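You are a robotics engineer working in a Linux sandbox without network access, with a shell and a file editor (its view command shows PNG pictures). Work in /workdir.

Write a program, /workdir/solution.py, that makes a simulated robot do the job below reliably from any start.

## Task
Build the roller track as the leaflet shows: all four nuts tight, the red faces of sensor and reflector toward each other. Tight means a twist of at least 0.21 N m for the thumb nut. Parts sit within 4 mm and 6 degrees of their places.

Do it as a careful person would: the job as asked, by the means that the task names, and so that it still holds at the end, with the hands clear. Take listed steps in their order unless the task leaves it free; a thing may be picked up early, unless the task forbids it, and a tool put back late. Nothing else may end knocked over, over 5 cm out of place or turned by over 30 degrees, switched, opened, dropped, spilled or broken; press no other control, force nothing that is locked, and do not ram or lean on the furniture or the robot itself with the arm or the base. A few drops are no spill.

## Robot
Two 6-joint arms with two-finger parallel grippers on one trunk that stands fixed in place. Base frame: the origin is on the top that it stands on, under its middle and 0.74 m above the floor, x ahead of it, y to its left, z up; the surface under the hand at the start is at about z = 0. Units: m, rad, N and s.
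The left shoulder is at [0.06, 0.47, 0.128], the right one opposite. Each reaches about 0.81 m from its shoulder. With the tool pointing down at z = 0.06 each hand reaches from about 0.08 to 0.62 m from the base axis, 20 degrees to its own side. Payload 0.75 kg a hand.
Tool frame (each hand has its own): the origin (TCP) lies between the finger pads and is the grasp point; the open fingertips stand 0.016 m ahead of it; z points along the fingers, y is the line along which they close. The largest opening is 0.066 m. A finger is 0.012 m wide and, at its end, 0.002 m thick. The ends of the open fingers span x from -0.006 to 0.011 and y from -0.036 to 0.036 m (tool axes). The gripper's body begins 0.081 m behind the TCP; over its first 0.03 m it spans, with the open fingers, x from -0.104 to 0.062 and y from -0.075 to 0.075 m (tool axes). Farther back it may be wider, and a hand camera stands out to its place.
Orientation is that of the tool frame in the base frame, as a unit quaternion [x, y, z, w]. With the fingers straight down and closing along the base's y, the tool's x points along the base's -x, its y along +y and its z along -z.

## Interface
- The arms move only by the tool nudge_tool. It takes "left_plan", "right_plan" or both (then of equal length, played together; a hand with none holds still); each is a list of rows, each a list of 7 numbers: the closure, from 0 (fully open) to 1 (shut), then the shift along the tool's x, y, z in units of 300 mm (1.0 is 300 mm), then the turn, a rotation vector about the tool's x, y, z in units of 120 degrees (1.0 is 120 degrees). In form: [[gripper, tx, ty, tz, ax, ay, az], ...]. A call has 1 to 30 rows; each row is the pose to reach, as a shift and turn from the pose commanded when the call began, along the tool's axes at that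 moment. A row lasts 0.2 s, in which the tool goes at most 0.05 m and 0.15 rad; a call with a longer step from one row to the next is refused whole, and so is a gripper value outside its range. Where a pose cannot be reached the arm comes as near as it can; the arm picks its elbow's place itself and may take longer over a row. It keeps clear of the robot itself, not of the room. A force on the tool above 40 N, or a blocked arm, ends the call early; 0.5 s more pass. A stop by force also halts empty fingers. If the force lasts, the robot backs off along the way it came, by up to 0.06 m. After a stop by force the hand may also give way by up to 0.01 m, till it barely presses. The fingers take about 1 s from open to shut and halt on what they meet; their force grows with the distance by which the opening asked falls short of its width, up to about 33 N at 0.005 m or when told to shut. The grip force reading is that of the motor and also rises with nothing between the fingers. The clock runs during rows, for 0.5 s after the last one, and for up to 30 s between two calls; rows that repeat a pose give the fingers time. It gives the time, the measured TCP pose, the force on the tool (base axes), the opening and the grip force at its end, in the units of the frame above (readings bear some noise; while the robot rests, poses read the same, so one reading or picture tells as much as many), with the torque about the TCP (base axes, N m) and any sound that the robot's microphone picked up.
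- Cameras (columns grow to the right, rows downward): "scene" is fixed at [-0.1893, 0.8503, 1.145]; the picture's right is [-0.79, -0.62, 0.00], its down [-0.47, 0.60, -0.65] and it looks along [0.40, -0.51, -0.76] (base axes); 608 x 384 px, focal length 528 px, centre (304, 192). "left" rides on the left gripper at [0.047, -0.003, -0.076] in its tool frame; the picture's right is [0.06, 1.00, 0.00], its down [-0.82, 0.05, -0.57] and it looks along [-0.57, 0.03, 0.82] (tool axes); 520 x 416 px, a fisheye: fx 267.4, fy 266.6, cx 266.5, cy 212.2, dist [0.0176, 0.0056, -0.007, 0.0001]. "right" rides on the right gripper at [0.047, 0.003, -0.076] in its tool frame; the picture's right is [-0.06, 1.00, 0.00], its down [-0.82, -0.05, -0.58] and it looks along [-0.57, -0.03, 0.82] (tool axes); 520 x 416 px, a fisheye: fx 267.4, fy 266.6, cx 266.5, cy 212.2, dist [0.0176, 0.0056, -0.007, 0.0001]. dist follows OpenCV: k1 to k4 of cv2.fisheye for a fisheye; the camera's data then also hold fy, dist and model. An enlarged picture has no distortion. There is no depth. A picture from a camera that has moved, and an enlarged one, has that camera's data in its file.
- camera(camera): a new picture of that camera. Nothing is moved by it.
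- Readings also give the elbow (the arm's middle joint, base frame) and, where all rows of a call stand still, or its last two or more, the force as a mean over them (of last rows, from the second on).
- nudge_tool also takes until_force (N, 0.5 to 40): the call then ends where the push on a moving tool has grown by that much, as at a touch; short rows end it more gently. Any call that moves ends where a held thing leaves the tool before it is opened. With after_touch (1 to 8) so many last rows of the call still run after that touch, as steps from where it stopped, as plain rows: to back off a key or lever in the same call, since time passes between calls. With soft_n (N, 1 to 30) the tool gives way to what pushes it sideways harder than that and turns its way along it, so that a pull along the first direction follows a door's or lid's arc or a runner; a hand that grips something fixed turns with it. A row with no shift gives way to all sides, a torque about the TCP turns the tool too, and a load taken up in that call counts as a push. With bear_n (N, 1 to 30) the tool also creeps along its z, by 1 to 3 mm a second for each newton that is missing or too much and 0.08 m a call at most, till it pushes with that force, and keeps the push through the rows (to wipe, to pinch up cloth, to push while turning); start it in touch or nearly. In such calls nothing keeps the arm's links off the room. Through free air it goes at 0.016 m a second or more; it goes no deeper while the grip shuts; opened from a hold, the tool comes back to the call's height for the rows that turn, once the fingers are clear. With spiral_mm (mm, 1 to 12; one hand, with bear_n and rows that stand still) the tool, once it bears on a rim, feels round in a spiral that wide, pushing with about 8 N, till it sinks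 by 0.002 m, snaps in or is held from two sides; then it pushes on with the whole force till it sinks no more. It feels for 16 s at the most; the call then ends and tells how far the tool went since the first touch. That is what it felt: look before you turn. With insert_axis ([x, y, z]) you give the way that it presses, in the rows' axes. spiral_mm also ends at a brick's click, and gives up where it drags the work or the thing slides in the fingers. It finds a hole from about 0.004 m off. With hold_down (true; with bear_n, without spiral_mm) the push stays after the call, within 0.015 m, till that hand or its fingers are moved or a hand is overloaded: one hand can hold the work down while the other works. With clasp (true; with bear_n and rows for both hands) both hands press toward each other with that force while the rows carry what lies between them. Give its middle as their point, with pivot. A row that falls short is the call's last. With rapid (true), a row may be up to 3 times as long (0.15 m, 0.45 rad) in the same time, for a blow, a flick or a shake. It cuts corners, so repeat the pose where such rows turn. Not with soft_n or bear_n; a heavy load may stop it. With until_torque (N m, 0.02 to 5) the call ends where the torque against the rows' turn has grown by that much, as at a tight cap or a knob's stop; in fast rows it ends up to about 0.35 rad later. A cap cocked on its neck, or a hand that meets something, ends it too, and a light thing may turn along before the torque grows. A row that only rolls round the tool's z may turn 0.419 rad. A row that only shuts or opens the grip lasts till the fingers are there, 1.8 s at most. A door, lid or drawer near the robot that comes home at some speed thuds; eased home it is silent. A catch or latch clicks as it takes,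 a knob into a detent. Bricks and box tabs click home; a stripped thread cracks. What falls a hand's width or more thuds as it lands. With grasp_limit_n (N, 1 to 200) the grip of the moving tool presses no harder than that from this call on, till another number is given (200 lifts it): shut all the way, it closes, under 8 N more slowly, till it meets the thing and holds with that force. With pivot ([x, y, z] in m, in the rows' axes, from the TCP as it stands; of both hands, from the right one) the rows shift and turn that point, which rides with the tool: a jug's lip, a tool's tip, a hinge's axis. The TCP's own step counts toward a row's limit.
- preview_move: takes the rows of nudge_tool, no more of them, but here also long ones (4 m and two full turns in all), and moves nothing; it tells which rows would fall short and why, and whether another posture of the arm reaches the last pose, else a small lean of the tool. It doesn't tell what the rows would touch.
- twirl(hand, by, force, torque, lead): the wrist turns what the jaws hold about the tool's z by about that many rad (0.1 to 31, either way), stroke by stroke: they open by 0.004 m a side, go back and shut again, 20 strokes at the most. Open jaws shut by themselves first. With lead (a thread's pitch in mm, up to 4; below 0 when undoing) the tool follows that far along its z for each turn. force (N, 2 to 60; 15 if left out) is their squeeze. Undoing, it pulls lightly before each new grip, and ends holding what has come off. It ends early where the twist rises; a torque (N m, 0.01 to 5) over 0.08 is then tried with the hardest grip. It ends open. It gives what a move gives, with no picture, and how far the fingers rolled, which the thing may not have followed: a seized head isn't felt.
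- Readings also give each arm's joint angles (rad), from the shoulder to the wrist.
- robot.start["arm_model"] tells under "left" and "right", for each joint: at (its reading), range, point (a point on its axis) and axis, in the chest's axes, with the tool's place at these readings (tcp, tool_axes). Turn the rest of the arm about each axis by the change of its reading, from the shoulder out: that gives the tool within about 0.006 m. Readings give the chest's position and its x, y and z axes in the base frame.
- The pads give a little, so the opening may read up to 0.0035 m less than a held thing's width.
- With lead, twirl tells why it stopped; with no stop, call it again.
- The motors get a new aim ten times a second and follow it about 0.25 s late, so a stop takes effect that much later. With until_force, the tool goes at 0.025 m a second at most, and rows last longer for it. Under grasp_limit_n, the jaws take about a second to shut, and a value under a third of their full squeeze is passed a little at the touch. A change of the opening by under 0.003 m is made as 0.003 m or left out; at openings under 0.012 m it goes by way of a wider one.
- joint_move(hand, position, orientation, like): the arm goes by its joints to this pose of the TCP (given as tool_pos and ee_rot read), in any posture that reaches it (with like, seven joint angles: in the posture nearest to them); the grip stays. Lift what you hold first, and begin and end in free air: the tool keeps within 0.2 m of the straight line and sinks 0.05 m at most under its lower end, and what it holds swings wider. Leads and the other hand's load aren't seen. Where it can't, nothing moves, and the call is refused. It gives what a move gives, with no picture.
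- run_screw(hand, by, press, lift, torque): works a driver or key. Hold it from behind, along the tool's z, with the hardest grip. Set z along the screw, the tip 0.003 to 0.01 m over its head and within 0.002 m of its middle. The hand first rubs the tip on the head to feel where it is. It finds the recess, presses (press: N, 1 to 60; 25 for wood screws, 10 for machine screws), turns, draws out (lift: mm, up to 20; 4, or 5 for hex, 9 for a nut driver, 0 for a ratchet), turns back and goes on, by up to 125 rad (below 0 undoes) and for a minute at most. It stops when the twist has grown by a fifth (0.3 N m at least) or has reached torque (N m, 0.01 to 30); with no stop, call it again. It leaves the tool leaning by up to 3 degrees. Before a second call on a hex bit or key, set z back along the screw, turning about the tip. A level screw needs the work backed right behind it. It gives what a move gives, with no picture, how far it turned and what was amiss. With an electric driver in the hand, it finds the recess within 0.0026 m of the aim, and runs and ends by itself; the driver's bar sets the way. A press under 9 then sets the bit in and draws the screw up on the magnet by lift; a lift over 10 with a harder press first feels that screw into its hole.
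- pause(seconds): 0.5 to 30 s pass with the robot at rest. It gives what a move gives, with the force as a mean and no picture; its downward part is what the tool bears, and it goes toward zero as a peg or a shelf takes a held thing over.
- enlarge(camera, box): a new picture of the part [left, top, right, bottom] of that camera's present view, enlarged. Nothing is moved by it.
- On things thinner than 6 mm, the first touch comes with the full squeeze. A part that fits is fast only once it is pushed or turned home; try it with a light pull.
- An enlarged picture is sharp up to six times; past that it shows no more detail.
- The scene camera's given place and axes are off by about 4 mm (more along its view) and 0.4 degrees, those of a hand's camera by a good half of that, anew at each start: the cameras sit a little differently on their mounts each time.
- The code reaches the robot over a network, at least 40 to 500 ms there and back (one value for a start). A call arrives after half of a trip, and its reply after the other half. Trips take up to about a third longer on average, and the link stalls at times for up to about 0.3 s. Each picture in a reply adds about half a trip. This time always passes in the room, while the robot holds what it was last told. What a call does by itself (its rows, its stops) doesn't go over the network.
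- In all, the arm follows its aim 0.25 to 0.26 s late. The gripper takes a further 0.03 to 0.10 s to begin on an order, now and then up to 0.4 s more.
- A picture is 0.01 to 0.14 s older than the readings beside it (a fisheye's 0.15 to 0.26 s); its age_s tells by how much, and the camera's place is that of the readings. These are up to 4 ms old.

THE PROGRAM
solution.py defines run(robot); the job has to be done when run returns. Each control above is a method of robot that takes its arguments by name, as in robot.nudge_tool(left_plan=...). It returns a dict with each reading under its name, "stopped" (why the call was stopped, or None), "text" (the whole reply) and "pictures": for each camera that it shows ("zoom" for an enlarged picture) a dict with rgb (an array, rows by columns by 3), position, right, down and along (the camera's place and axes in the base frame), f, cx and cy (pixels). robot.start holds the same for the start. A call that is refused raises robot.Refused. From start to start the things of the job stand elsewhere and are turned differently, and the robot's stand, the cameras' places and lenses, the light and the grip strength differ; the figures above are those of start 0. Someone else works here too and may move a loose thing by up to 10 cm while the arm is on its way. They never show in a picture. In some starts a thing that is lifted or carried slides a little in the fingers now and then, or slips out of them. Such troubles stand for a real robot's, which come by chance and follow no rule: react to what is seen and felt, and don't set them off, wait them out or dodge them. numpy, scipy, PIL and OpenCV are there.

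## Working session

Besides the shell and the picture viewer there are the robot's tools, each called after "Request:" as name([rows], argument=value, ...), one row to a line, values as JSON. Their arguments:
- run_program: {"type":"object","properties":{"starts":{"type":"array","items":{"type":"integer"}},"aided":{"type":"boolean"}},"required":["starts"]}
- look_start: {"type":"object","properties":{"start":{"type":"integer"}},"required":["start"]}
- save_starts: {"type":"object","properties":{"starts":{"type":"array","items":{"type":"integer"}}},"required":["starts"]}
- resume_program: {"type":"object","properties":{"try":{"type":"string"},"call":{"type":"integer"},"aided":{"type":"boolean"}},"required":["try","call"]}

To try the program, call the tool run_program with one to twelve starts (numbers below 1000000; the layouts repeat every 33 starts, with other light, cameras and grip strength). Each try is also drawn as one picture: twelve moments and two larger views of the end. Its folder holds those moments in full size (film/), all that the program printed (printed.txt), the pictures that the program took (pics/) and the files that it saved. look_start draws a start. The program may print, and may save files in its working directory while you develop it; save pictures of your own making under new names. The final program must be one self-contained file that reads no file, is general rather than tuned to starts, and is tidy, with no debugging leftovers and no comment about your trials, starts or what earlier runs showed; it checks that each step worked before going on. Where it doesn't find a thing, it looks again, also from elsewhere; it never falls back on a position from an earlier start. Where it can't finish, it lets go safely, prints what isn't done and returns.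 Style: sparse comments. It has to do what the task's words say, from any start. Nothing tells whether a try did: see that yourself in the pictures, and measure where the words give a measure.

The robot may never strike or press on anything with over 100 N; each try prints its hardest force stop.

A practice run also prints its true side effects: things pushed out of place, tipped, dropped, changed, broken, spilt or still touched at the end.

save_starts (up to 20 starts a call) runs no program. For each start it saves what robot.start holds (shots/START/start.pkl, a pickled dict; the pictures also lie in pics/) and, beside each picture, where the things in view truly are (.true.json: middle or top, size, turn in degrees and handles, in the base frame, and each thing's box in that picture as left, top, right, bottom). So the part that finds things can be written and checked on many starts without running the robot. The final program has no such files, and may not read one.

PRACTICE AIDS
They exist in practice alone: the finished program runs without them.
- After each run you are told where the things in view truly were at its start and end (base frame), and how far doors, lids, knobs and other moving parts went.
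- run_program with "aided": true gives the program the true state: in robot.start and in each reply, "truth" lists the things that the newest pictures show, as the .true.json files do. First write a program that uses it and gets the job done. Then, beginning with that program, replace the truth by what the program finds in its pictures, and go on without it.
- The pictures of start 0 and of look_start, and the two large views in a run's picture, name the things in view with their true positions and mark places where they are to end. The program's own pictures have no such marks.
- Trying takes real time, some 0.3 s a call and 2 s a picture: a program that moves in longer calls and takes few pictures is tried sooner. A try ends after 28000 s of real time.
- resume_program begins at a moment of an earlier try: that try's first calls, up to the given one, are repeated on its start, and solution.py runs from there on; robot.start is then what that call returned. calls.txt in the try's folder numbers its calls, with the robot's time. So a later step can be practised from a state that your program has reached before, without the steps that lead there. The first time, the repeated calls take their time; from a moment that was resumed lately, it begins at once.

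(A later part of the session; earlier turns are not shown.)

```bash
cd /workdir && sed -n 301,570p src/g_job.py
```

```text
        self.carry(move, way)
        for z in (0.012, -0.0015):
            self.in_hand(arm)
            goal = shift(z=z) @ way.T @ inv(move.grip.T) @ arm.held[1]
            if arm.solve(goal) is None:
                goal = shift(z=z + T[2, 3] - apply(way.T @ inv(arm.held[1]), part.points)[:, 2].min()) @ way.T
            self.move(arm, arm.line(goal, 0.03 if z > 0 else 0.006), free=z > 0, rest=2)
        part.T = self.cell.lay(part, arm.tool @ inv(arm.held[1]))
        if part.round:
            arm.grip(move.grip.width + 0.003, rows=10)
        self.let_go(arm, way)

    # ---- fitting

    def sight(self, move):
        """Measures the held part and the plate in one view. Gives the pose that the part is to get, in that view's terms."""
        view, plate = self.in_hand(move.arm), self.cell.plate
        fit = Fit([view], plate_edges, plate, wobble(view, plate, 0.001, 0.003), (5, 3, 2), self.cell.boxes())
        note("  plate", fit.seen, round(fit.score, 2), np.round(((fit.T @ inv(plate) @ move.T)[:3, 3] - move.T[:3, 3]) * 1e3, 1))
        return fit.T @ inv(plate) @ move.T if fit.support > 20 and fit.score > 0.5 else move.T

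    def enter(self, move, offset, drifts, feel):
        """Lowers the held part from above its seat, level by level. False if it hangs; where it landed then goes into drifts."""
        arm, part = move.arm, move.part
        depth = move.seat.mouth - move.T[2, 3]
        ends = np.outer([1, -1], [0.9 * part.high[0], 0, 0])
        self.move(arm, arm.line(shift(z=depth + 0.02) @ move.T @ arm.held[1]), free=False, rest=2)
        goal = self.sight(move)

        def target(z):
            return shift(z=z) @ goal @ offset @ arm.held[1], inv(arm.held[1])[:3, 3], max(0.03, part.high[0])
        arm.approach(*target(depth + 0.003))
        note("  above", np.round(apply(inv(shift(z=depth) @ goal) @ arm.tool @ inv(arm.held[1]), ends) - ends, 4).ravel() * 1e3)
        for level in LEVELS[part.kind]:
            z = max(depth - level, -0.001)
            for push in range(3):
                if arm.creep(*target(z)):
                    return False
                if feel:
                    arm.feel_down()
                goal = self.sight(move)
                height = apply(inv(goal) @ part.T, ends)[:, 2].max()
                note("  level", level, np.round(apply(inv(shift(z=z) @ goal) @ part.T, ends) - ends, 4).ravel() * 1e3, arm.force, "felt" * feel)
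                drift = log6(inv(goal @ offset) @ part.T) * [1, 1, 0, 0, 0, 1]
                if feel:
                    return height < 0.006
                if part.kind == "nut" and self.catch_thread(arm, shift(z=NUT_RUN) @ goal):
                    return True
                if part.kind != "nut" and height < max(z, 0) + (0.0035 if z > 0 else 0.002 * (push + 1)):
                    break
                if part.kind == "nut" or height > depth - 0.0025:
                    drifts.append(drift)
                    return False
                if push == 2 or height > z + 0.008:
                    return False
        return True

    def insert(self, move):
        arm, seat = move.arm, move.seat
        self.carry(move, move.put)
        drifts = [np.zeros(6)]
        for i, (x, y) in enumerate(TRIES):
            if self.enter(move, shift(x / 1000, y / 1000) @ exp6(-np.mean(drifts, axis=0)), drifts, seat.mouth == PIN_TOP and i % 3 > 0):
                break
        else:
            raise Failed("the %s doesn't go into its place" % seat.name)
        self.occupy(move)
        self.let_go(arm, move.put)
        self.confirm(arm, seat)

    def occupy(self, move):
        part, seat = move.part, move.seat
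        part.T = self.cell.plate @ min(seat.poses(), key=lambda T: norm(log6(inv(self.cell.plate @ T) @ move.T)))
        part.T = shift(z=NUT_RUN * (part.kind == "nut")) @ part.T
        part.fitted, seat.part = True, part

    def catch_thread(self, arm, T):
        """Gives the nut on the stud's tip a first turn. True if it then stands a light pull."""
        grip = arm.held[1]
        self.move(arm, arm.arc(shift(z=-0.001) @ T, grip, 0, max(min(self.space(arm).stroke(T, grip), 2.0), 0.4)), free=False)
        before = arm.tool
        self.move(arm, arm.line(shift(z=0.009) @ before, 0.004), free=False)
        note("  pull up", np.round((arm.tool - before)[:3, 3] * 1e3, 1), arm.force)
        return arm.tool[2, 3] - before[2, 3] < 0.0061

    def confirm(self, arm, seat):
        """Checks that the part just let go sits in its seat. If it doesn't, it counts as a loose part again."""
        part, seated = seat.part, seat.part.T
        view, best = self.look(arm), None
        for turn in (None, 0.0, 1.2):
            if turn is not None:
                view = self.look_from(arm, [planar(*seated[:2, 3], 0, a) @ hover(-back, 0, 0.17, 0, tilt) for tilt in (0, 0.3, 0.6)
                                            for back in (0.02, 0.06) for a in turn - arm.side * np.array([0.8, 0.2, 1.4, -0.4])])
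            if view:
                near, far = self.fit(part, [view], resting(part, 0.0015, 0.01 + 0.1 * (part.kind == "nut"))), self.fit(part, [view], spread(*[0.006] * 3, 1e-3, 0.08, 0.08))
                fit = far if far.merit > near.merit + 0.1 * near.seen + 2 else near
                off = norm(apply(fit.T, part.points) - apply(seated, part.points)).max() if part.kind != "nut" else norm(fit.T[:3, 3] - seated[:3, 3])
                note("confirm", part.kind, near.seen, round(near.score, 2), round(far.score, 2), fit is far, np.round(log6(inv(seated) @ fit.T) * 1e3, 1))
                if fit.score > 0.35 and fit.support > 14 and off < 0.004:
                    break
                best = fit if fit.score > (best.score if best else 0.4) else best
        else:
            part.fitted, seat.part = False, None
            if best is None:
                raise Lost(part)
            part.T = best.T
            raise Failed("the %s doesn't sit right" % seat.name)
        if part.kind in HOUSINGS and self.read_face(part) and part.T[:3, 1] @ seated[:3, 1] < 0:
            part.fitted, seat.part = False, None
            raise Failed("the %s faces the wrong way" % seat.name)
        seat.done = part.kind != "nut"

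    def stroke(self, arm, T, grip, span, slowly, wary):
        """Turns the gripped nut from T and goes back with open fingers. Gives the angle turned and the twist met."""
        if slowly:
            twists = [0.0]
            for angle in np.arange(0.04, min(span, 0.9), 0.04):
                step = arm.arc(T, grip, angle, angle)[0] - arm.arc(T, grip, 0, angle - 0.04)[-1]
                stopped = arm.send([arm.command + step] * 2)
                twists.append(arm.twist)
                if stopped or min(twists[-2:]) > TIGHT or (angle > 0.22 and max(twists[-2:]) < 0.15):
                    break
            twist = np.minimum(twists[1:], twists[:-1]).max()
            note("    pull", np.round(np.array(twists) * 100))
        else:
            twist = SNUG if arm.follow(arm.arc(T, grip, 0, span), free=False, until_torque=0.14 if wary else 0.3) else arm.twist
        angle = wrap(yaw_of(T) - yaw_of(arm.tool @ inv(grip)) - 1) + 1
        note("  stroke", round(angle, 2), round(twist, 2), arm.opening, arm.force, np.round(((arm.tool @ inv(grip))[:3, 3] - T[:3, 3]) * 1e3, 1))
        arm.grip(NUT_OPENING)
        self.move(arm, arm.arc(T, grip, angle, 0))
        return angle, twist

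    def screw(self, seat):
        """Runs a nut down its stud and pulls it tight."""
        part = seat.part
        plans = [(plan, arm) for arm in self.arms for plan in [Space(self.cell, arm, without=part).strokes(shift(z=NUT_RUN) @ self.cell.plate @ seat.T)] if plan]
        if not plans:
            raise Failed("there is no room to turn " + seat.name)
        (_, T, grip, span, way), arm = max(plans, key=lambda option: option[0][0])
        note("  screw", arm.name, "tilt", round(np.degrees(np.arccos(-grip[2, 2]))), "span", span)
        self.park(self.other(arm))
        self.travel(arm, way.top, MAX_OPENING)
        if self.refine(part, [self.look(arm)], 0.0015):
            T = shift(*part.T[:2, 3] - T[:2, 3]) @ T
        self.move(arm, arm.line(shift(z=0.02) @ T @ grip), NUT_OPENING, rest=2)
        self.move(arm, arm.line(T @ grip, 0.01), rest=2)
        slowly, pulls = False, 0
        for _ in range(int(130 / span)):
            arm.grip(0.0)
            if abs(arm.opening - NUT_WIDTH) > 0.005:
                raise Failed("the grip on %s missed" % seat.name)
            if seat.turned > 55 and not slowly:  # it spins below its thread: lift it to the thread's start
                seat.turned = 0.0
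            down = min(seat.turned * PITCH / (2 * PI), NUT_RUN)
            angle, twist = self.stroke(arm, shift(z=-down) @ T, grip, span, slowly, seat.turned > 30)
            part.T = shift(z=NUT_RUN - down) @ self.cell.plate @ seat.T
            pulls += slowly and twist > 0.8 * TIGHT
            seat.done = slowly and (twist > TIGHT or pulls >= 3)
            seat.turned, slowly = seat.turned + max(angle, 0.3), twist >= SNUG
            if seat.done:
                break
        note("  turned", seat.turned)
        self.let_go(arm, way)
        if not seat.done:
            raise Failed("%s doesn't get tight" % seat.name)

    # ---- the steps

    def carry_out(self, move):
        note("==", move.arm.name, move.part.kind, "->", move.seat.name if move.seat else np.round(move.T[:2, 3], 3), round(move.cost, 1),
             "tilt", round(np.degrees(np.arccos(-move.grip.T[2, 2]))))
        self.take(move)
        if move.seat:
            self.insert(move)
        else:
            self.put_down(move, move.T, move.put)

    def stand_up(self, first, second):
        """Passes a toppled part from one hand to the other in mid-air; the second hand sets it down upright."""
        giver, taker, lying, part, hold = first.arm, second.arm, first.part, second.part, second.grip
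        note("== stand up", giver.name, lying.kind, lying.lie, np.round(first.grip.T[:3, 3], 3), np.round(hold.T[:3, 3], 3), np.round(second.T[:2, 3], 2))
        self.take(first)
        self.travel(giver, first.T @ giver.held[1])
        self.in_hand(giver)
        part.T, opening = lying.T @ lying.upright, hold.width + 0.016
        self.travel(taker, part.T @ hold.T @ shift(z=-0.08), MAX_OPENING)
        for back in (0.045, 0.0):
            fit = Fit([self.look(taker)], part.edges, part.T, spread(*[0.002] * 3, *[0.02] * 3), (12, 7, 4, 2.5), arm_boxes(giver, giver.q, giver.opening))
            note("  offered", fit.seen, round(fit.score, 2), np.round(log6(inv(part.T) @ fit.T) * 1e3, 1))
            part.T = fit.T if fit.score > 0.4 else part.T
            self.move(taker, taker.line(part.T @ hold.T @ shift(z=-back), 0.015), opening if back == 0 else None, rest=2)
        taker.grip(0.0)
        if not hold.holds(taker.opening):
            taker.grip(opening)
            self.move(taker, taker.line(taker.tool @ shift(z=-0.08)))
            self.park(taker)
            raise Failed("the %s wasn't taken over" % part.kind)
        giver.grip(first.grip.width + 0.012)
        giver.held, taker.held, self.taken, self.current = None, (part, hold.T), hold.T, second
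        self.cell.parts[self.cell.parts.index(lying)] = part
        self.move(giver, giver.line(giver.tool @ shift(z=-0.06), 0.015), free=False)
        part.T = taker.tool @ inv(hold.T)
        self.park(giver)
        self.in_hand(taker)
        self.put_down(second, second.T, second.put)

    def step(self, seat):
        """Does the next thing that brings the seat nearer to being done."""
        if seat.part:
            return self.screw(seat) if seat.kind == "nut" else self.confirm(self.current.arm, seat)
        planner = Planner(self.cell, self.arms, self.seats)
        parts = [part for part in self.cell.parts if part.kind == seat.kind and not part.fitted]
        for part in parts:
            part.faced = part.faced or self.read_face(part)
            if not part.faced:
                raise Lost(part)
            moves = part.lie and planner.handover(part)
            if moves:
                return self.stand_up(*moves)
        move = planner.clearing() or planner.next_move([part for part in parts if not part.lie], seat)
        if move:
            return self.carry_out(move)
        if self.cell.missing(seat.kind):
            self.search(seat.kind)
            raise Failed("a %s was not in sight" % seat.kind)
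        raise Lost(min(parts, key=lambda part: part.belief), "can't be got at")

    def recover(self):
        """Gets the hands empty and clear after a step went wrong, and looks for a part that got lost."""
        move = self.current
        for arm in self.arms:
            if arm.held and not move.grip.holds(arm.opening):
                move.part.T, arm.held = arm.tool @ inv(arm.held[1]), None
                if move.seat and norm((move.part.T - move.T)[:2, 3]) < 0.01:
                    self.occupy(move)
                else:
                    self.lost = move.part
            if not arm.held and arm.closure > 0.9:
                arm.grip(max(arm.opening, move.grip.width) + 0.012)
            self.withdraw(arm)
            if arm.held:
                self.put_down(move, move.origin, move.take)
        if self.lost:
            lost, self.lost = self.lost, None
            self.cell.parts.remove(lost)
            self.search(lost.kind, lost.middle)

    def build(self):
        for seat in self.seats:
            problem, setbacks = None, 0
            while not seat.done:
                try:
                    checkpoint(self)
                    if problem:
                        self.recover()
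                    problem = None
                    self.step(seat)
                except Failed as failure:
                    note("FAILED", failure)
                    problem, setbacks = failure, setbacks + 1
                    self.lost = getattr(failure, "part", self.lost)
                    if setbacks > 6:
                        raise
```

```bash
cd /workdir && cat src/f_plan.py
```

```text
# ----------------------------------------------------------------- planning

CRUISE = 0.11
NUT_WIDTH, NUT_OPENING, NUT_RUN, PITCH, STROKE = 0.031, 0.043, 0.007, 0.00125, 2.8
CAMERA, SIGHT = np.array([0.047, 0, -0.076]), np.array([-0.57, 0, 0.82])
PIN_TOP = 0.026
PINS = [(x, y) for x in (0.168, 0.188) for y in (0.088, -0.088)] + [(0.207, 0.035), (0.207, -0.035)]
# Heights of the fingertips over a part's underside, the best first, and places along the part.
HOLDS = {"rail": ((0.012, 0.021, 0.03), (0, 0.024, 0.048)), "strip": ((0.005,), (0, 0.024, 0.048)),
         "roller": ((0.006,), (0, 0.03, 0.045)), "brake roller": ((0.006,), (0, 0.03, 0.045)), "nut": ((0.005,), (0,)),
         "end stop": ((0.03, 0.042, 0.052), (0, 0.02, 0.032)), "sensor": ((0.04, 0.052, 0.062), (0,)), "reflector": ((0.04, 0.052, 0.062), (0,))}


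def hover(x, y, z, yaw=0.0, tilt=0.0):
    return planar(x, y, z, yaw) @ rot_y(PI - tilt)


def finger_section(h):
    """The corners of the section of a shut finger, h behind its tip, in the tool frame."""
    x0, x1 = (np.interp(h, (0, 0.02, 0.04, 0.06), x) for x in ((-0.001, -0.011, -0.022, -0.03), (0.009, 0.0125, 0.017, 0.028)))
    return np.array([(x0, 0.082 * h, TIP[2] - h), (x1, min(0.0012 + 0.45 * h, 0.027), TIP[2] - h)])


HAND_BOXES = np.array([((-0.036, -0.076, -0.105), (0.03, 0.076, -0.077)), ((0.04, -0.011, -0.105), (0.063, 0.011, -0.072)),
                       ((-0.104, -0.03, -0.145), (-0.04, 0.03, -0.095))])
BODY = np.concatenate([lattice(*box, 0.026) for box in HAND_BOXES])
FINGER = np.unique(np.concatenate([lattice(*finger_section(h), (0.006 + 0.1 * h) * np.array([1, 9, 1]))
                                   for h in (0, 0.006, 0.012, 0.02, 0.028, 0.037, 0.047, 0.058, 0.072)]), axis=0)


def joints(arm, q):
    """Where shoulder, elbow and wrist are, and the tool's pose."""
    q = q + arm.offsets
    T = forward(arm.side, q)
    elbow = apply(pose(shoulder(arm.side)) @ rot_z(-arm.side * q[0]) @ rot_y(q[1]), [CRANK, 0, UPPER])
    return shoulder(arm.side), elbow, apply(T, [0, 0, -HAND]), T


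def beam(a, b, radius):
    x = unit(b - a)
    y = unit(np.cross(x, [0.01, 0.02, 1]))
    return pose(a, np.c_[x, y, np.cross(x, y)]), -np.full(3, radius), np.array([norm(b - a) + radius, radius, radius])


def arm_boxes(arm, q, opening):
    root, elbow, wrist, T = joints(arm, q)
    boxes = [beam(root, elbow, 0.05), beam(elbow, wrist, 0.045), (T, np.array([-0.045, -0.045, -HAND]), np.array([0.045, 0.045, -0.1]))]
    boxes += [(T, low, high) for low, high in HAND_BOXES]
    for a, b in itertools.pairwise((0, 0.015, 0.03, 0.045, 0.095)):
        corners = np.r_[finger_section(a), finger_section(b)] + [0, opening / 2, 0]
        boxes += [(T, side.min(0), side.max(0)) for side in (corners, corners * [1, -1, 1])]
    return boxes


class Space:
    """The room that one arm has among the things of the cell."""

    def __init__(self, cell, arm, other=None, without=None):
        self.cell, self.arm = cell, arm
        big = np.full(3, 2.0)
        self.boxes = cell.furniture() + [(shift(z=-2), -big, big), (shift(y=cell.side - 2.03), -big, big), (shift(cell.wall + 2), -big, big)]
        self.boxes += [post(cell.plate, x, y, 0.004, STUD_TOP) for x, y in STUDS] + [post(cell.plate, x, y, 0.003, PIN_TOP) for x, y in PINS]
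        self.boxes += [post(np.eye(4), 0, 0, 0.025, 1.5), post(np.eye(4), 0, 0, 0.05, 0.04)]
        self.boxes += cell.boxes(without) + (arm_boxes(other, other.q, other.opening) if other else [])
        self.bases = [post(np.eye(4), *shoulder(side)[:2], 0.06, 0.18) for side in (1, -1)]

    def gap(self, points, radii, boxes):
        """The least distance of balls from the boxes and from the clutter."""
        middle = points.mean(0)
        near = distances(middle[None], boxes)[:, 0] < norm(points - middle).max() + 0.08
        gaps = distances(points, [box for box, keep in zip(boxes, near) if keep] or boxes[:1]).min(0)
        cells = np.clip(np.round((points[:, :2] - self.cell.grid.low) / self.cell.grid.cell).astype(int), 0, np.array(self.cell.room.shape) - 1)
        room = self.cell.room[cells[:, 0], cells[:, 1]]
        return (np.minimum(gaps, np.maximum(room, points[:, 2] - np.interp(room, (-0.025, -0.012), (0.095, 0.062)))) - radii).min()

    def clearance(self, q, opening, load=None):
        """How far the arm, with the points of its load, keeps from everything."""
        root, elbow, wrist, T = joints(self.arm, q)
        finger = FINGER + [0, opening / 2, 0]
        groups = [(finger, 0.0), (finger * [1, -1, 1], 0.0), (BODY, 0.004)] + ([] if load is None else [(load, 0.0)])
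        points = apply(T, np.concatenate([group for group, _ in groups]))
        radii = np.concatenate([np.full(len(group), radius) for group, radius in groups])
        links = np.r_[np.linspace(root, elbow, 7)[3:], np.linspace(elbow, wrist, 9)[1:], np.linspace(wrist, apply(T, [0, 0, -0.13]), 3)[1:]]
        return min(self.gap(points, radii, self.boxes + self.bases), self.gap(links, 0.05, self.boxes))

    def free(self, q0, q1, opening, load, margin):
        a, b = forward(self.arm.side, q0), forward(self.arm.side, q1)
        n = int(max(norm(a[:3, 3] - b[:3, 3]) / 0.025, np.abs(q1 - q0).max() / 0.1)) + 2
        return all(self.clearance(q0 + (q1 - q0) * t, opening, load) > margin for t in sorted(np.arange(1, n) / n, key=lambda t: abs(t - 0.5)))

    def route(self, q0, q1, opening, load=None):
        """Joint targets that lead from q0 to q1 through free air, or None."""
        margin = min(0.012, self.clearance(q0, opening, load) - 0.002, self.clearance(q1, opening, load) - 0.002)
        if self.free(q0, q1, opening, load, margin):
            return [q1]
        rng = np.random.default_rng(0)
        vias = []
        for i in range(240):
            t, width = rng.uniform(0.15, 0.85), 0.1 + i / 240
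            q = q0 + (q1 - q0) * t + rng.normal(size=6) * width * [0.4, 0.4, 0.4, 0.2, 0.4, 1.5] + np.array([0, -0.3, 0, 0, 0, 0]) * width
            if np.all(q > Q_LOW + 0.05) and np.all(q < Q_HIGH - 0.05) and self.clearance(q, opening, load) > 0.02:
                vias.append(q)
        first, second = [], []
        for q in sorted(vias, key=lambda q: norm(q - q0) + norm(q - q1))[:80]:
            legs = self.free(q0, q, opening, load, margin), self.free(q, q1, opening, load, margin)
            if all(legs):
                return [q, q1]
            first, second = first + [q] * legs[0], second + [q] * legs[1]
        for a, b in itertools.product(first[:8], second[:8]):
            if self.free(a, b, opening, load, margin):
                return [a, b, q1]
        return None

    def stroke(self, T, grip):
        """How far the hand can turn a nut that stands at T clockwise, with room to open its fingers."""
        last = None
        for turn in np.arange(0, STROKE + 0.1, 0.2):
            q = self.arm.solve(T @ rot_z(-turn) @ grip, 0.06)
            if q is None or (last is not None and np.abs(q - last).max() > 0.5) or self.clearance(q, NUT_OPENING) < 0.007:
                return turn - 0.2
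            last = q
        return STROKE

    def strokes(self, T):
        """The best way to run down the nut that stands at T: merit, its pose at the start of a stroke, grip, stroke, way there."""
        best = None
        for tilt in np.radians([0, 7, -7, 14, -14, 22, -22, 30, -30, 40]):
            grip = shift(z=0.006) @ rot_y(PI - tilt) @ shift(*-TIP)
            for yaw in np.arange(0, 2 * PI, 0.2):
                if best is None or best[0] < STROKE - 4 * abs(tilt):
                    stroke = self.stroke(T @ rot_z(yaw), grip)
                    better = stroke > 0.5 and (best is None or stroke - 4 * abs(tilt) > best[0])
                    way = better and self.access(T @ rot_z(yaw) @ grip, 0.02, 0.045, NUT_OPENING)
                    if way:
                        best = stroke - 4 * abs(tilt), T @ rot_z(yaw), grip, stroke, Reach(T @ rot_z(yaw) @ grip, 0.026, way[0], NUT_OPENING, 0)
        return best

    def access(self, T, rise, lift, opening, load=None):
        """The way from T straight up by rise and on up by lift in all: its top pose and its cost, or None."""
        arm = self.arm
        ends = [arm.solve(shift(z=z) @ T, 0.04) for z in (0, rise)]
        if any(q is None for q in ends):
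            return None
        least = 1.0
        for z in np.linspace(0, rise, int(rise / 0.02) + 2):
            q = arm.solve(shift(z=z) @ T)
            least = min(least, -1 if q is None else self.clearance(q, opening))
            if least < 0.0015:
                return None
        inward = unit((shoulder(arm.side) - T[:3, 3]) * [1, 1, 0])
        for pull in (0, 0.015, 0.03, 0.06, -0.03):
            top = pose(inward * pull + UP * max(lift, rise)) @ T
            way = [arm.solve(blend(shift(z=rise) @ T, top, t), 0.03) for t in (1, 0.66, 0.33)]
            if all(q is not None and self.clearance(q, opening, load if pull else None) > 0.002 for q in way):
                if self.clearance(way[0], MAX_OPENING, load) > 0.004:
                    stretch = ramp(min(q[2] for q in ends), 1.3, 0.8)
                    limit = ramp(min(np.minimum(q - Q_LOW, Q_HIGH - q)[3:].min() for q in ends), 0.3, 0.0)
                    return top, 1.5 * stretch ** 2 + limit + 2 * ramp(least, 0.004, 0.0015) + 10 * abs(pull)
        return None


class Grip:
    """A way to hold a part: the tool's pose in the part's frame. It may tilt along the pads and lean a little across them."""

    def __init__(self, part, height, along, turn, tilt, lean):
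        across = part.kind != "nut" and abs(np.sin(turn)) > 0.5
        self.width = NUT_WIDTH if part.kind == "nut" else part.size[0 if across else 1]
        self.height = height
        self.T = rot_z(turn) @ shift(along, 0, height) @ rot_x(lean) @ rot_y(PI - tilt) @ shift(*-TIP)
        self.load = apply(inv(self.T), part.points)
        self.cost = (tilt / 0.45) ** 2 + 25 * abs(lean) + (0 if part.lie else 0.7 * HOLDS[part.kind][0].index(height) + across)
        if part.round:
            caps = unit(apply(inv(self.T), [(-ROLLER_BODY, 0, 0.028), (ROLLER_BODY, 0, 0.028)]) - CAMERA)
            self.cost += (along / 0.05) ** 2 + 1.5 * ((caps @ SIGHT)[caps[:, 0].argmax()] < np.cos(0.72))
        else:
            self.cost += (along / 0.024) ** 2

    def holds(self, opening):
        return -0.0055 < opening - self.width < 0.0035


@functools.cache
def grips(kind, lie=0):
    heights, places = HOLDS[kind]
    count = {"nut": 6, "sensor": 4, "reflector": 4}.get(kind, 2)
    turns = np.arange(count) * 2 * PI / count
    if lie:
        heights, places, turns = (0.005,), (0.02,) if kind in HOUSINGS else (0.026, 0.036), turns[1::2] if kind in HOUSINGS else turns
    choices = (heights, sorted({*places, *np.negative(places)}), turns,
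               np.radians([0, 8, -8, 16, -16, 25, -25, 35, -35, 45, 54, 62]), (0.0,) if "roller" in kind or kind == "nut" else (0.0, 0.07, -0.07))
    part = Part(kind, np.eye(4), lie)
    found = [Grip(part, *choice) for choice in itertools.product(*choices)]
    return sorted((grip for grip in found if grip.cost < 8.5), key=lambda grip: grip.cost)


class Reach:
    """How an arm gets at a part in a given pose: tool pose, straight rise, pose to travel from, finger opening, cost."""

    def __init__(self, T, rise, top, opening, cost):
        self.T, self.rise, self.top, self.opening, self.cost = T, rise, top, opening, cost


def reach(space, part, T, grip, rise=None, leans=(0.0,)):
    """The best way to come at the part lying at T with that grip. The hand may lean aside by one of the leans."""
    rise = part.size[2] - grip.height + 0.012 if rise is None else rise
    pivot = ROLLER_RADIUS if part.round else grip.height
    best = None
    for lean in leans:
        axis = grip.T[:3, 1]
        tool = T @ shift(z=pivot) @ exp6(np.r_[0, 0, 0, lean * np.cross(axis, UP)]) @ shift(z=-pivot) @ grip.T
        for margin in (0.006, 0.004):
            extra = (lean / 0.12) ** 2 * (0.3 if part.round else 1) + 300 * (0.006 - margin)
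            if best is None or extra < best.cost:
                slant = max(0, abs(lean) - 0.08) * (part.size[2] - grip.height) * (not part.round)
                opening = min(grip.width + 2 * (margin + slant), MAX_OPENING)
                way = space.access(tool, rise, CRUISE - apply(T, part.points)[:, 2].min(), opening, grip.load)
                if way and (best is None or way[1] + extra < best.cost):
                    best = Reach(tool, rise, way[0], opening, way[1] + extra)
    return best


class Seat:
    """The place of a part on the plate. Below the level mouth it is caught by studs, pins or slots."""

    def __init__(self, kind, T, mouth, name):
        self.kind, self.T, self.mouth, self.name = kind, T, mouth, name
        self.part = None
        self.turned = 0.0
        self.done = False

    def poses(self):
        """The poses of the part that fill the seat equally well."""
        count = {"sensor": 1, "reflector": 1, "nut": 12}.get(self.kind, 2)
        return [self.T @ rot_z(2 * PI * i / count) for i in range(count)]


RAIL_TOP = PLATE_TOP + SIZES["rail"][2]
STRIP_TOP = RAIL_TOP + SIZES["strip"][2]
AXLE = 0.042


def seats():
    """The leaflet's steps in their order, in the plate's frame."""
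    sides = (("far", 0.088), ("near", -0.088))
    found = [Seat("rail", shift(0, y, PLATE_TOP), STUD_TOP, name + " rail") for name, y in sides]
    found += [Seat("brake roller" if i == 3 else "roller", planar(x, 0, AXLE - ROLLER_RADIUS, PI / 2), RAIL_TOP, "roller %d" % (i + 1))
              for i, x in enumerate(SLOTS)]
    found += [Seat("strip", shift(0, y, RAIL_TOP), STUD_TOP, name + " strip") for name, y in sides]
    found += [Seat("nut", shift(x, y, STRIP_TOP), STUD_TOP, "nut %d" % (i + 1)) for i, (x, y) in enumerate(STUDS)]
    return found + [Seat("end stop", planar(0.207, 0, PLATE_TOP, PI / 2), PIN_TOP, "end stop"),
                    Seat("sensor", planar(0.178, 0.088, PLATE_TOP, PI), PIN_TOP, "sensor"),
                    Seat("reflector", shift(0.178, -0.088, PLATE_TOP), PIN_TOP, "reflector")]


class Move:
    """One carry: the arm takes the part with the grip and sets it down at T, which is its seat or a spot on the bench."""

    def __init__(self, arm, part, grip, take, T, put, cost, seat=None):
        self.arm, self.part, self.grip, self.take, self.T, self.put, self.cost, self.seat = arm, part, grip, take, T, put, cost, seat
        self.origin = part.T


LEANS = (0.0, 0.1, -0.1, 0.2, -0.2)


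class Planner:
    def __init__(self, cell, arms, seats):
        self.cell, self.arms, self.seats = cell, arms, seats

    def takes(self, part, arms, cell=None):
        """Yields (arm, grip, reach) for the ways in which the arms can take the part, the best grips first."""
        spaces = {arm: Space(cell or self.cell, arm, without=part) for arm in arms if norm(part.middle - shoulder(arm.side)) < 0.82}
        for grip, arm in itertools.product(grips(part.kind, part.lie), spaces):
            way = reach(spaces[arm], part, part.T, grip, leans=LEANS + (0.35, -0.35) * part.round)
            if way:
                way.cost += part.tried.count((arm, grip))
                yield arm, grip, way

    def seating(self, arm, part, grip, seat):
        """The best pose in the seat for that grip, and the way to it."""
        space = Space(self.cell, arm, without=part)
        options = []
        for early in (0,) if part.kind == "nut" else (0, 0.005, 0.012, 0.02, 0.03):
            for T in seat.poses() if not options and (early == 0 or early < 0.55 * (seat.mouth - seat.T[2, 3])) else []:
                T = shift(z=early) @ self.cell.plate @ T
                way = reach(space, part, T, grip, seat.mouth + 0.007 - T[2, 3], LEANS if part.round else (0.0,))
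                stroke = space.stroke(shift(z=NUT_RUN) @ T, grip.T) if way and part.kind == "nut" else STROKE
                if way and stroke > 0.7:
                    way.cost += (1 + 50 * early) * (early > 0) + 2 * ramp(stroke, 2.4, 0.6)
                    options.append((way.T @ inv(grip.T), way))
        return min(options, key=lambda option: option[1].cost, default=None)

    def direct(self, part, seat):
        best = None
        for arm, grip, take in self.takes(part, self.arms):
            if best and grip.cost > best.cost:
                break
            option = self.seating(arm, part, grip, seat)
            if option and (best is None or grip.cost + take.cost + option[1].cost < best.cost):
                best = Move(arm, part, grip, take, *option, grip.cost + take.cost + option[1].cost, seat)
        return best

    def spots(self, part, near, without):
        """Free places on the bench for a part, nearest to the point near first."""
        cell = self.cell
        boxes = Space(cell, self.arms[0], without=without).boxes
        boxes = [box for box in boxes if apply(box[0], box[2])[2] > 0.001]
        taken = cell.footprint(boxes, 0.0) | (cell.room < 0)
        room = cv2.distanceTransform(np.uint8(~taken), cv2.DIST_L2, 5) * cell.grid.cell
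        outline = lattice(part.low * [1, 1, 0], part.high * [1, 1, 0], 0.02)[:, :2]
        places = cell.grid.xy[3::7, 3::7].reshape(-1, 2)
        found = []
        for yaw in np.arange(0, PI if part.kind != "nut" else 0.1, PI / 6):
            cells = np.round((places[:, None] + outline @ rot_z(yaw)[:2, :2].T - cell.grid.low) / cell.grid.cell).astype(int)
            cells = np.clip(cells, 0, np.array(room.shape) - 1)
            gap = room[cells[..., 0], cells[..., 1]].min(1)
            cost = norm(places - near) * 10 + 2 * ramp(gap, 0.045, 0.015)
            found += [(c, planar(*p, 0, yaw)) for c, p in zip(cost[gap > 0.015], places[gap > 0.015])]
        return [T for _, T in sorted(found, key=lambda f: f[0])]

    def aside(self, part, seat):
        """A carry to a spot on the bench from which the part can be brought into its seat."""
        goal = self.cell.plate @ seat.T
        takes = {arm: list(itertools.islice(self.takes(part, [arm]), 8)) for arm in self.arms}
        ends = {}
        for arm in self.arms:
            options = ((grip, self.seating(arm, part, grip, seat)) for grip in grips(part.kind) if norm(goal[:3, 3] - shoulder(arm.side)) < 0.82)
            ends[arm] = [(grip, option[1].cost) for grip, option in itertools.islice((o for o in options if o[1]), 12)]
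        best = None
        for first, second in itertools.product(self.arms, repeat=2):
            if not takes[first] or not ends[second]:
                continue
            floor = min(grip.cost + way.cost for _, grip, way in takes[first]) + min(grip.cost + cost for grip, cost in ends[second])
            near = np.array([0.17, 0.0]) if first is not second else (shoulder(first.side)[:2] + part.T[:2, 3] + goal[:2, 3]) / 3
            spaces = Space(self.cell, first, without=part), Space(self.cell.before(seat, self.seats), second, without=part)
            for spot in self.spots(part, near, part)[:60]:
                if best and best.cost < floor + 0.6:
                    break
                for T in (spot, spot @ rot_z(PI)) if part.kind in HOUSINGS else (spot,):
                    onward = next((grip.cost + cost + way.cost for grip, cost in sorted(ends[second], key=lambda e: e[0].cost + e[1])[:6]
                                   for way in [reach(spaces[1], part, T, grip)] if way), None)
                    for _, grip, take in takes[first] if onward is not None else []:
                        cost = grip.cost + take.cost + onward
                        put = reach(spaces[0], part, T, grip) if best is None or cost < best.cost else None
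                        if put and (best is None or cost + put.cost < best.cost):
                            best = Move(first, part, grip, take, T, put, cost + put.cost)
        return best

    def clearing(self):
        """A carry that clears away a part which lies on the plate, or which the growing track would shut in."""
        frame = [(self.cell.plate, PLATE_LOW + [0.004, 0.004, 0], PLATE_HIGH + [-0.004, -0.004, 0.1])]
        for part in self.cell.parts:
            gap = distances(apply(part.T, part.points), frame).min()
            if not part.fitted and not part.lie and gap < 0.12:
                seats = [seat for seat in self.seats if seat.kind == part.kind and not seat.part]
                later = gap > 0 and next(self.takes(part, self.arms, self.cell.before(seats[-1], self.seats)), None)
                move = not (later and later[1].cost + later[2].cost < 6) and self.aside(part, seats[0])
                if move and (not later or gap < 0 or norm((move.T - part.T)[:2, 3]) > 0.05):
                    return move
        return None

    def handover(self, part):
        """Two carries that stand a toppled part up: one hand holds it out aslant, the other takes it and sets it down."""
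        upright = Part(part.kind, np.eye(4))
        takes = sorted(itertools.islice(self.takes(part, self.arms), 24), key=lambda take: take[1].cost + take[2].cost)
        spots = self.spots(upright, np.array([0.17, 0.0]), part)[:80]
        for (giver, grip, take), x, yaw in itertools.product(takes, (0.27, 0.2), (0, 0.4, -0.4)):
            taker = self.arms[giver is self.arms[0]]
            T = planar(x, 0, 0.21, yaw + PI * (giver.side > 0)) @ rot_x(PI / 4)
            if any(q is None or Space(self.cell, giver, without=part).clearance(q, grip.width, grip.load) < 0.02
                   for q in (giver.solve(T @ grip.T @ shift(z=-back), 0.15) for back in (0.06, 0))):
                continue
            space = Space(self.cell, taker, without=part)
            space.boxes += arm_boxes(giver, giver.solve(T @ grip.T), grip.width + 0.005)
            for hold in grips(part.kind):
                tool = T @ part.upright @ hold.T
                if all(q is not None and space.clearance(q, hold.width + 0.016) > 0.009
                       for q in (taker.solve(tool @ shift(z=-back), 0.15) for back in (0, 0.02, 0.045, 0.08))):
                    ground = Space(self.cell, taker, without=part)
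                    for spot in (spot @ rot_z(a) for spot in spots for a in (0, PI)):
                        put = reach(ground, upright, spot, hold)
                        if put and put.cost < 1:
                            upright.T = spot
                            return Move(giver, part, grip, take, T, None, 0), Move(taker, upright, hold, put, spot, put, 0)
        return None

    def next_move(self, parts, seat, detour=2.5):
        """The best carry that brings one of the parts into the seat or toward it."""
        moves = [move for part in parts for move in [self.direct(part, seat)] if move]
        if min((move.cost for move in moves), default=99) > detour:
            for part in parts:
                move = self.aside(part, seat)
                if move:
                    move.cost += detour
                    moves.append(move)
        return min(moves, key=lambda move: move.cost, default=None)
```

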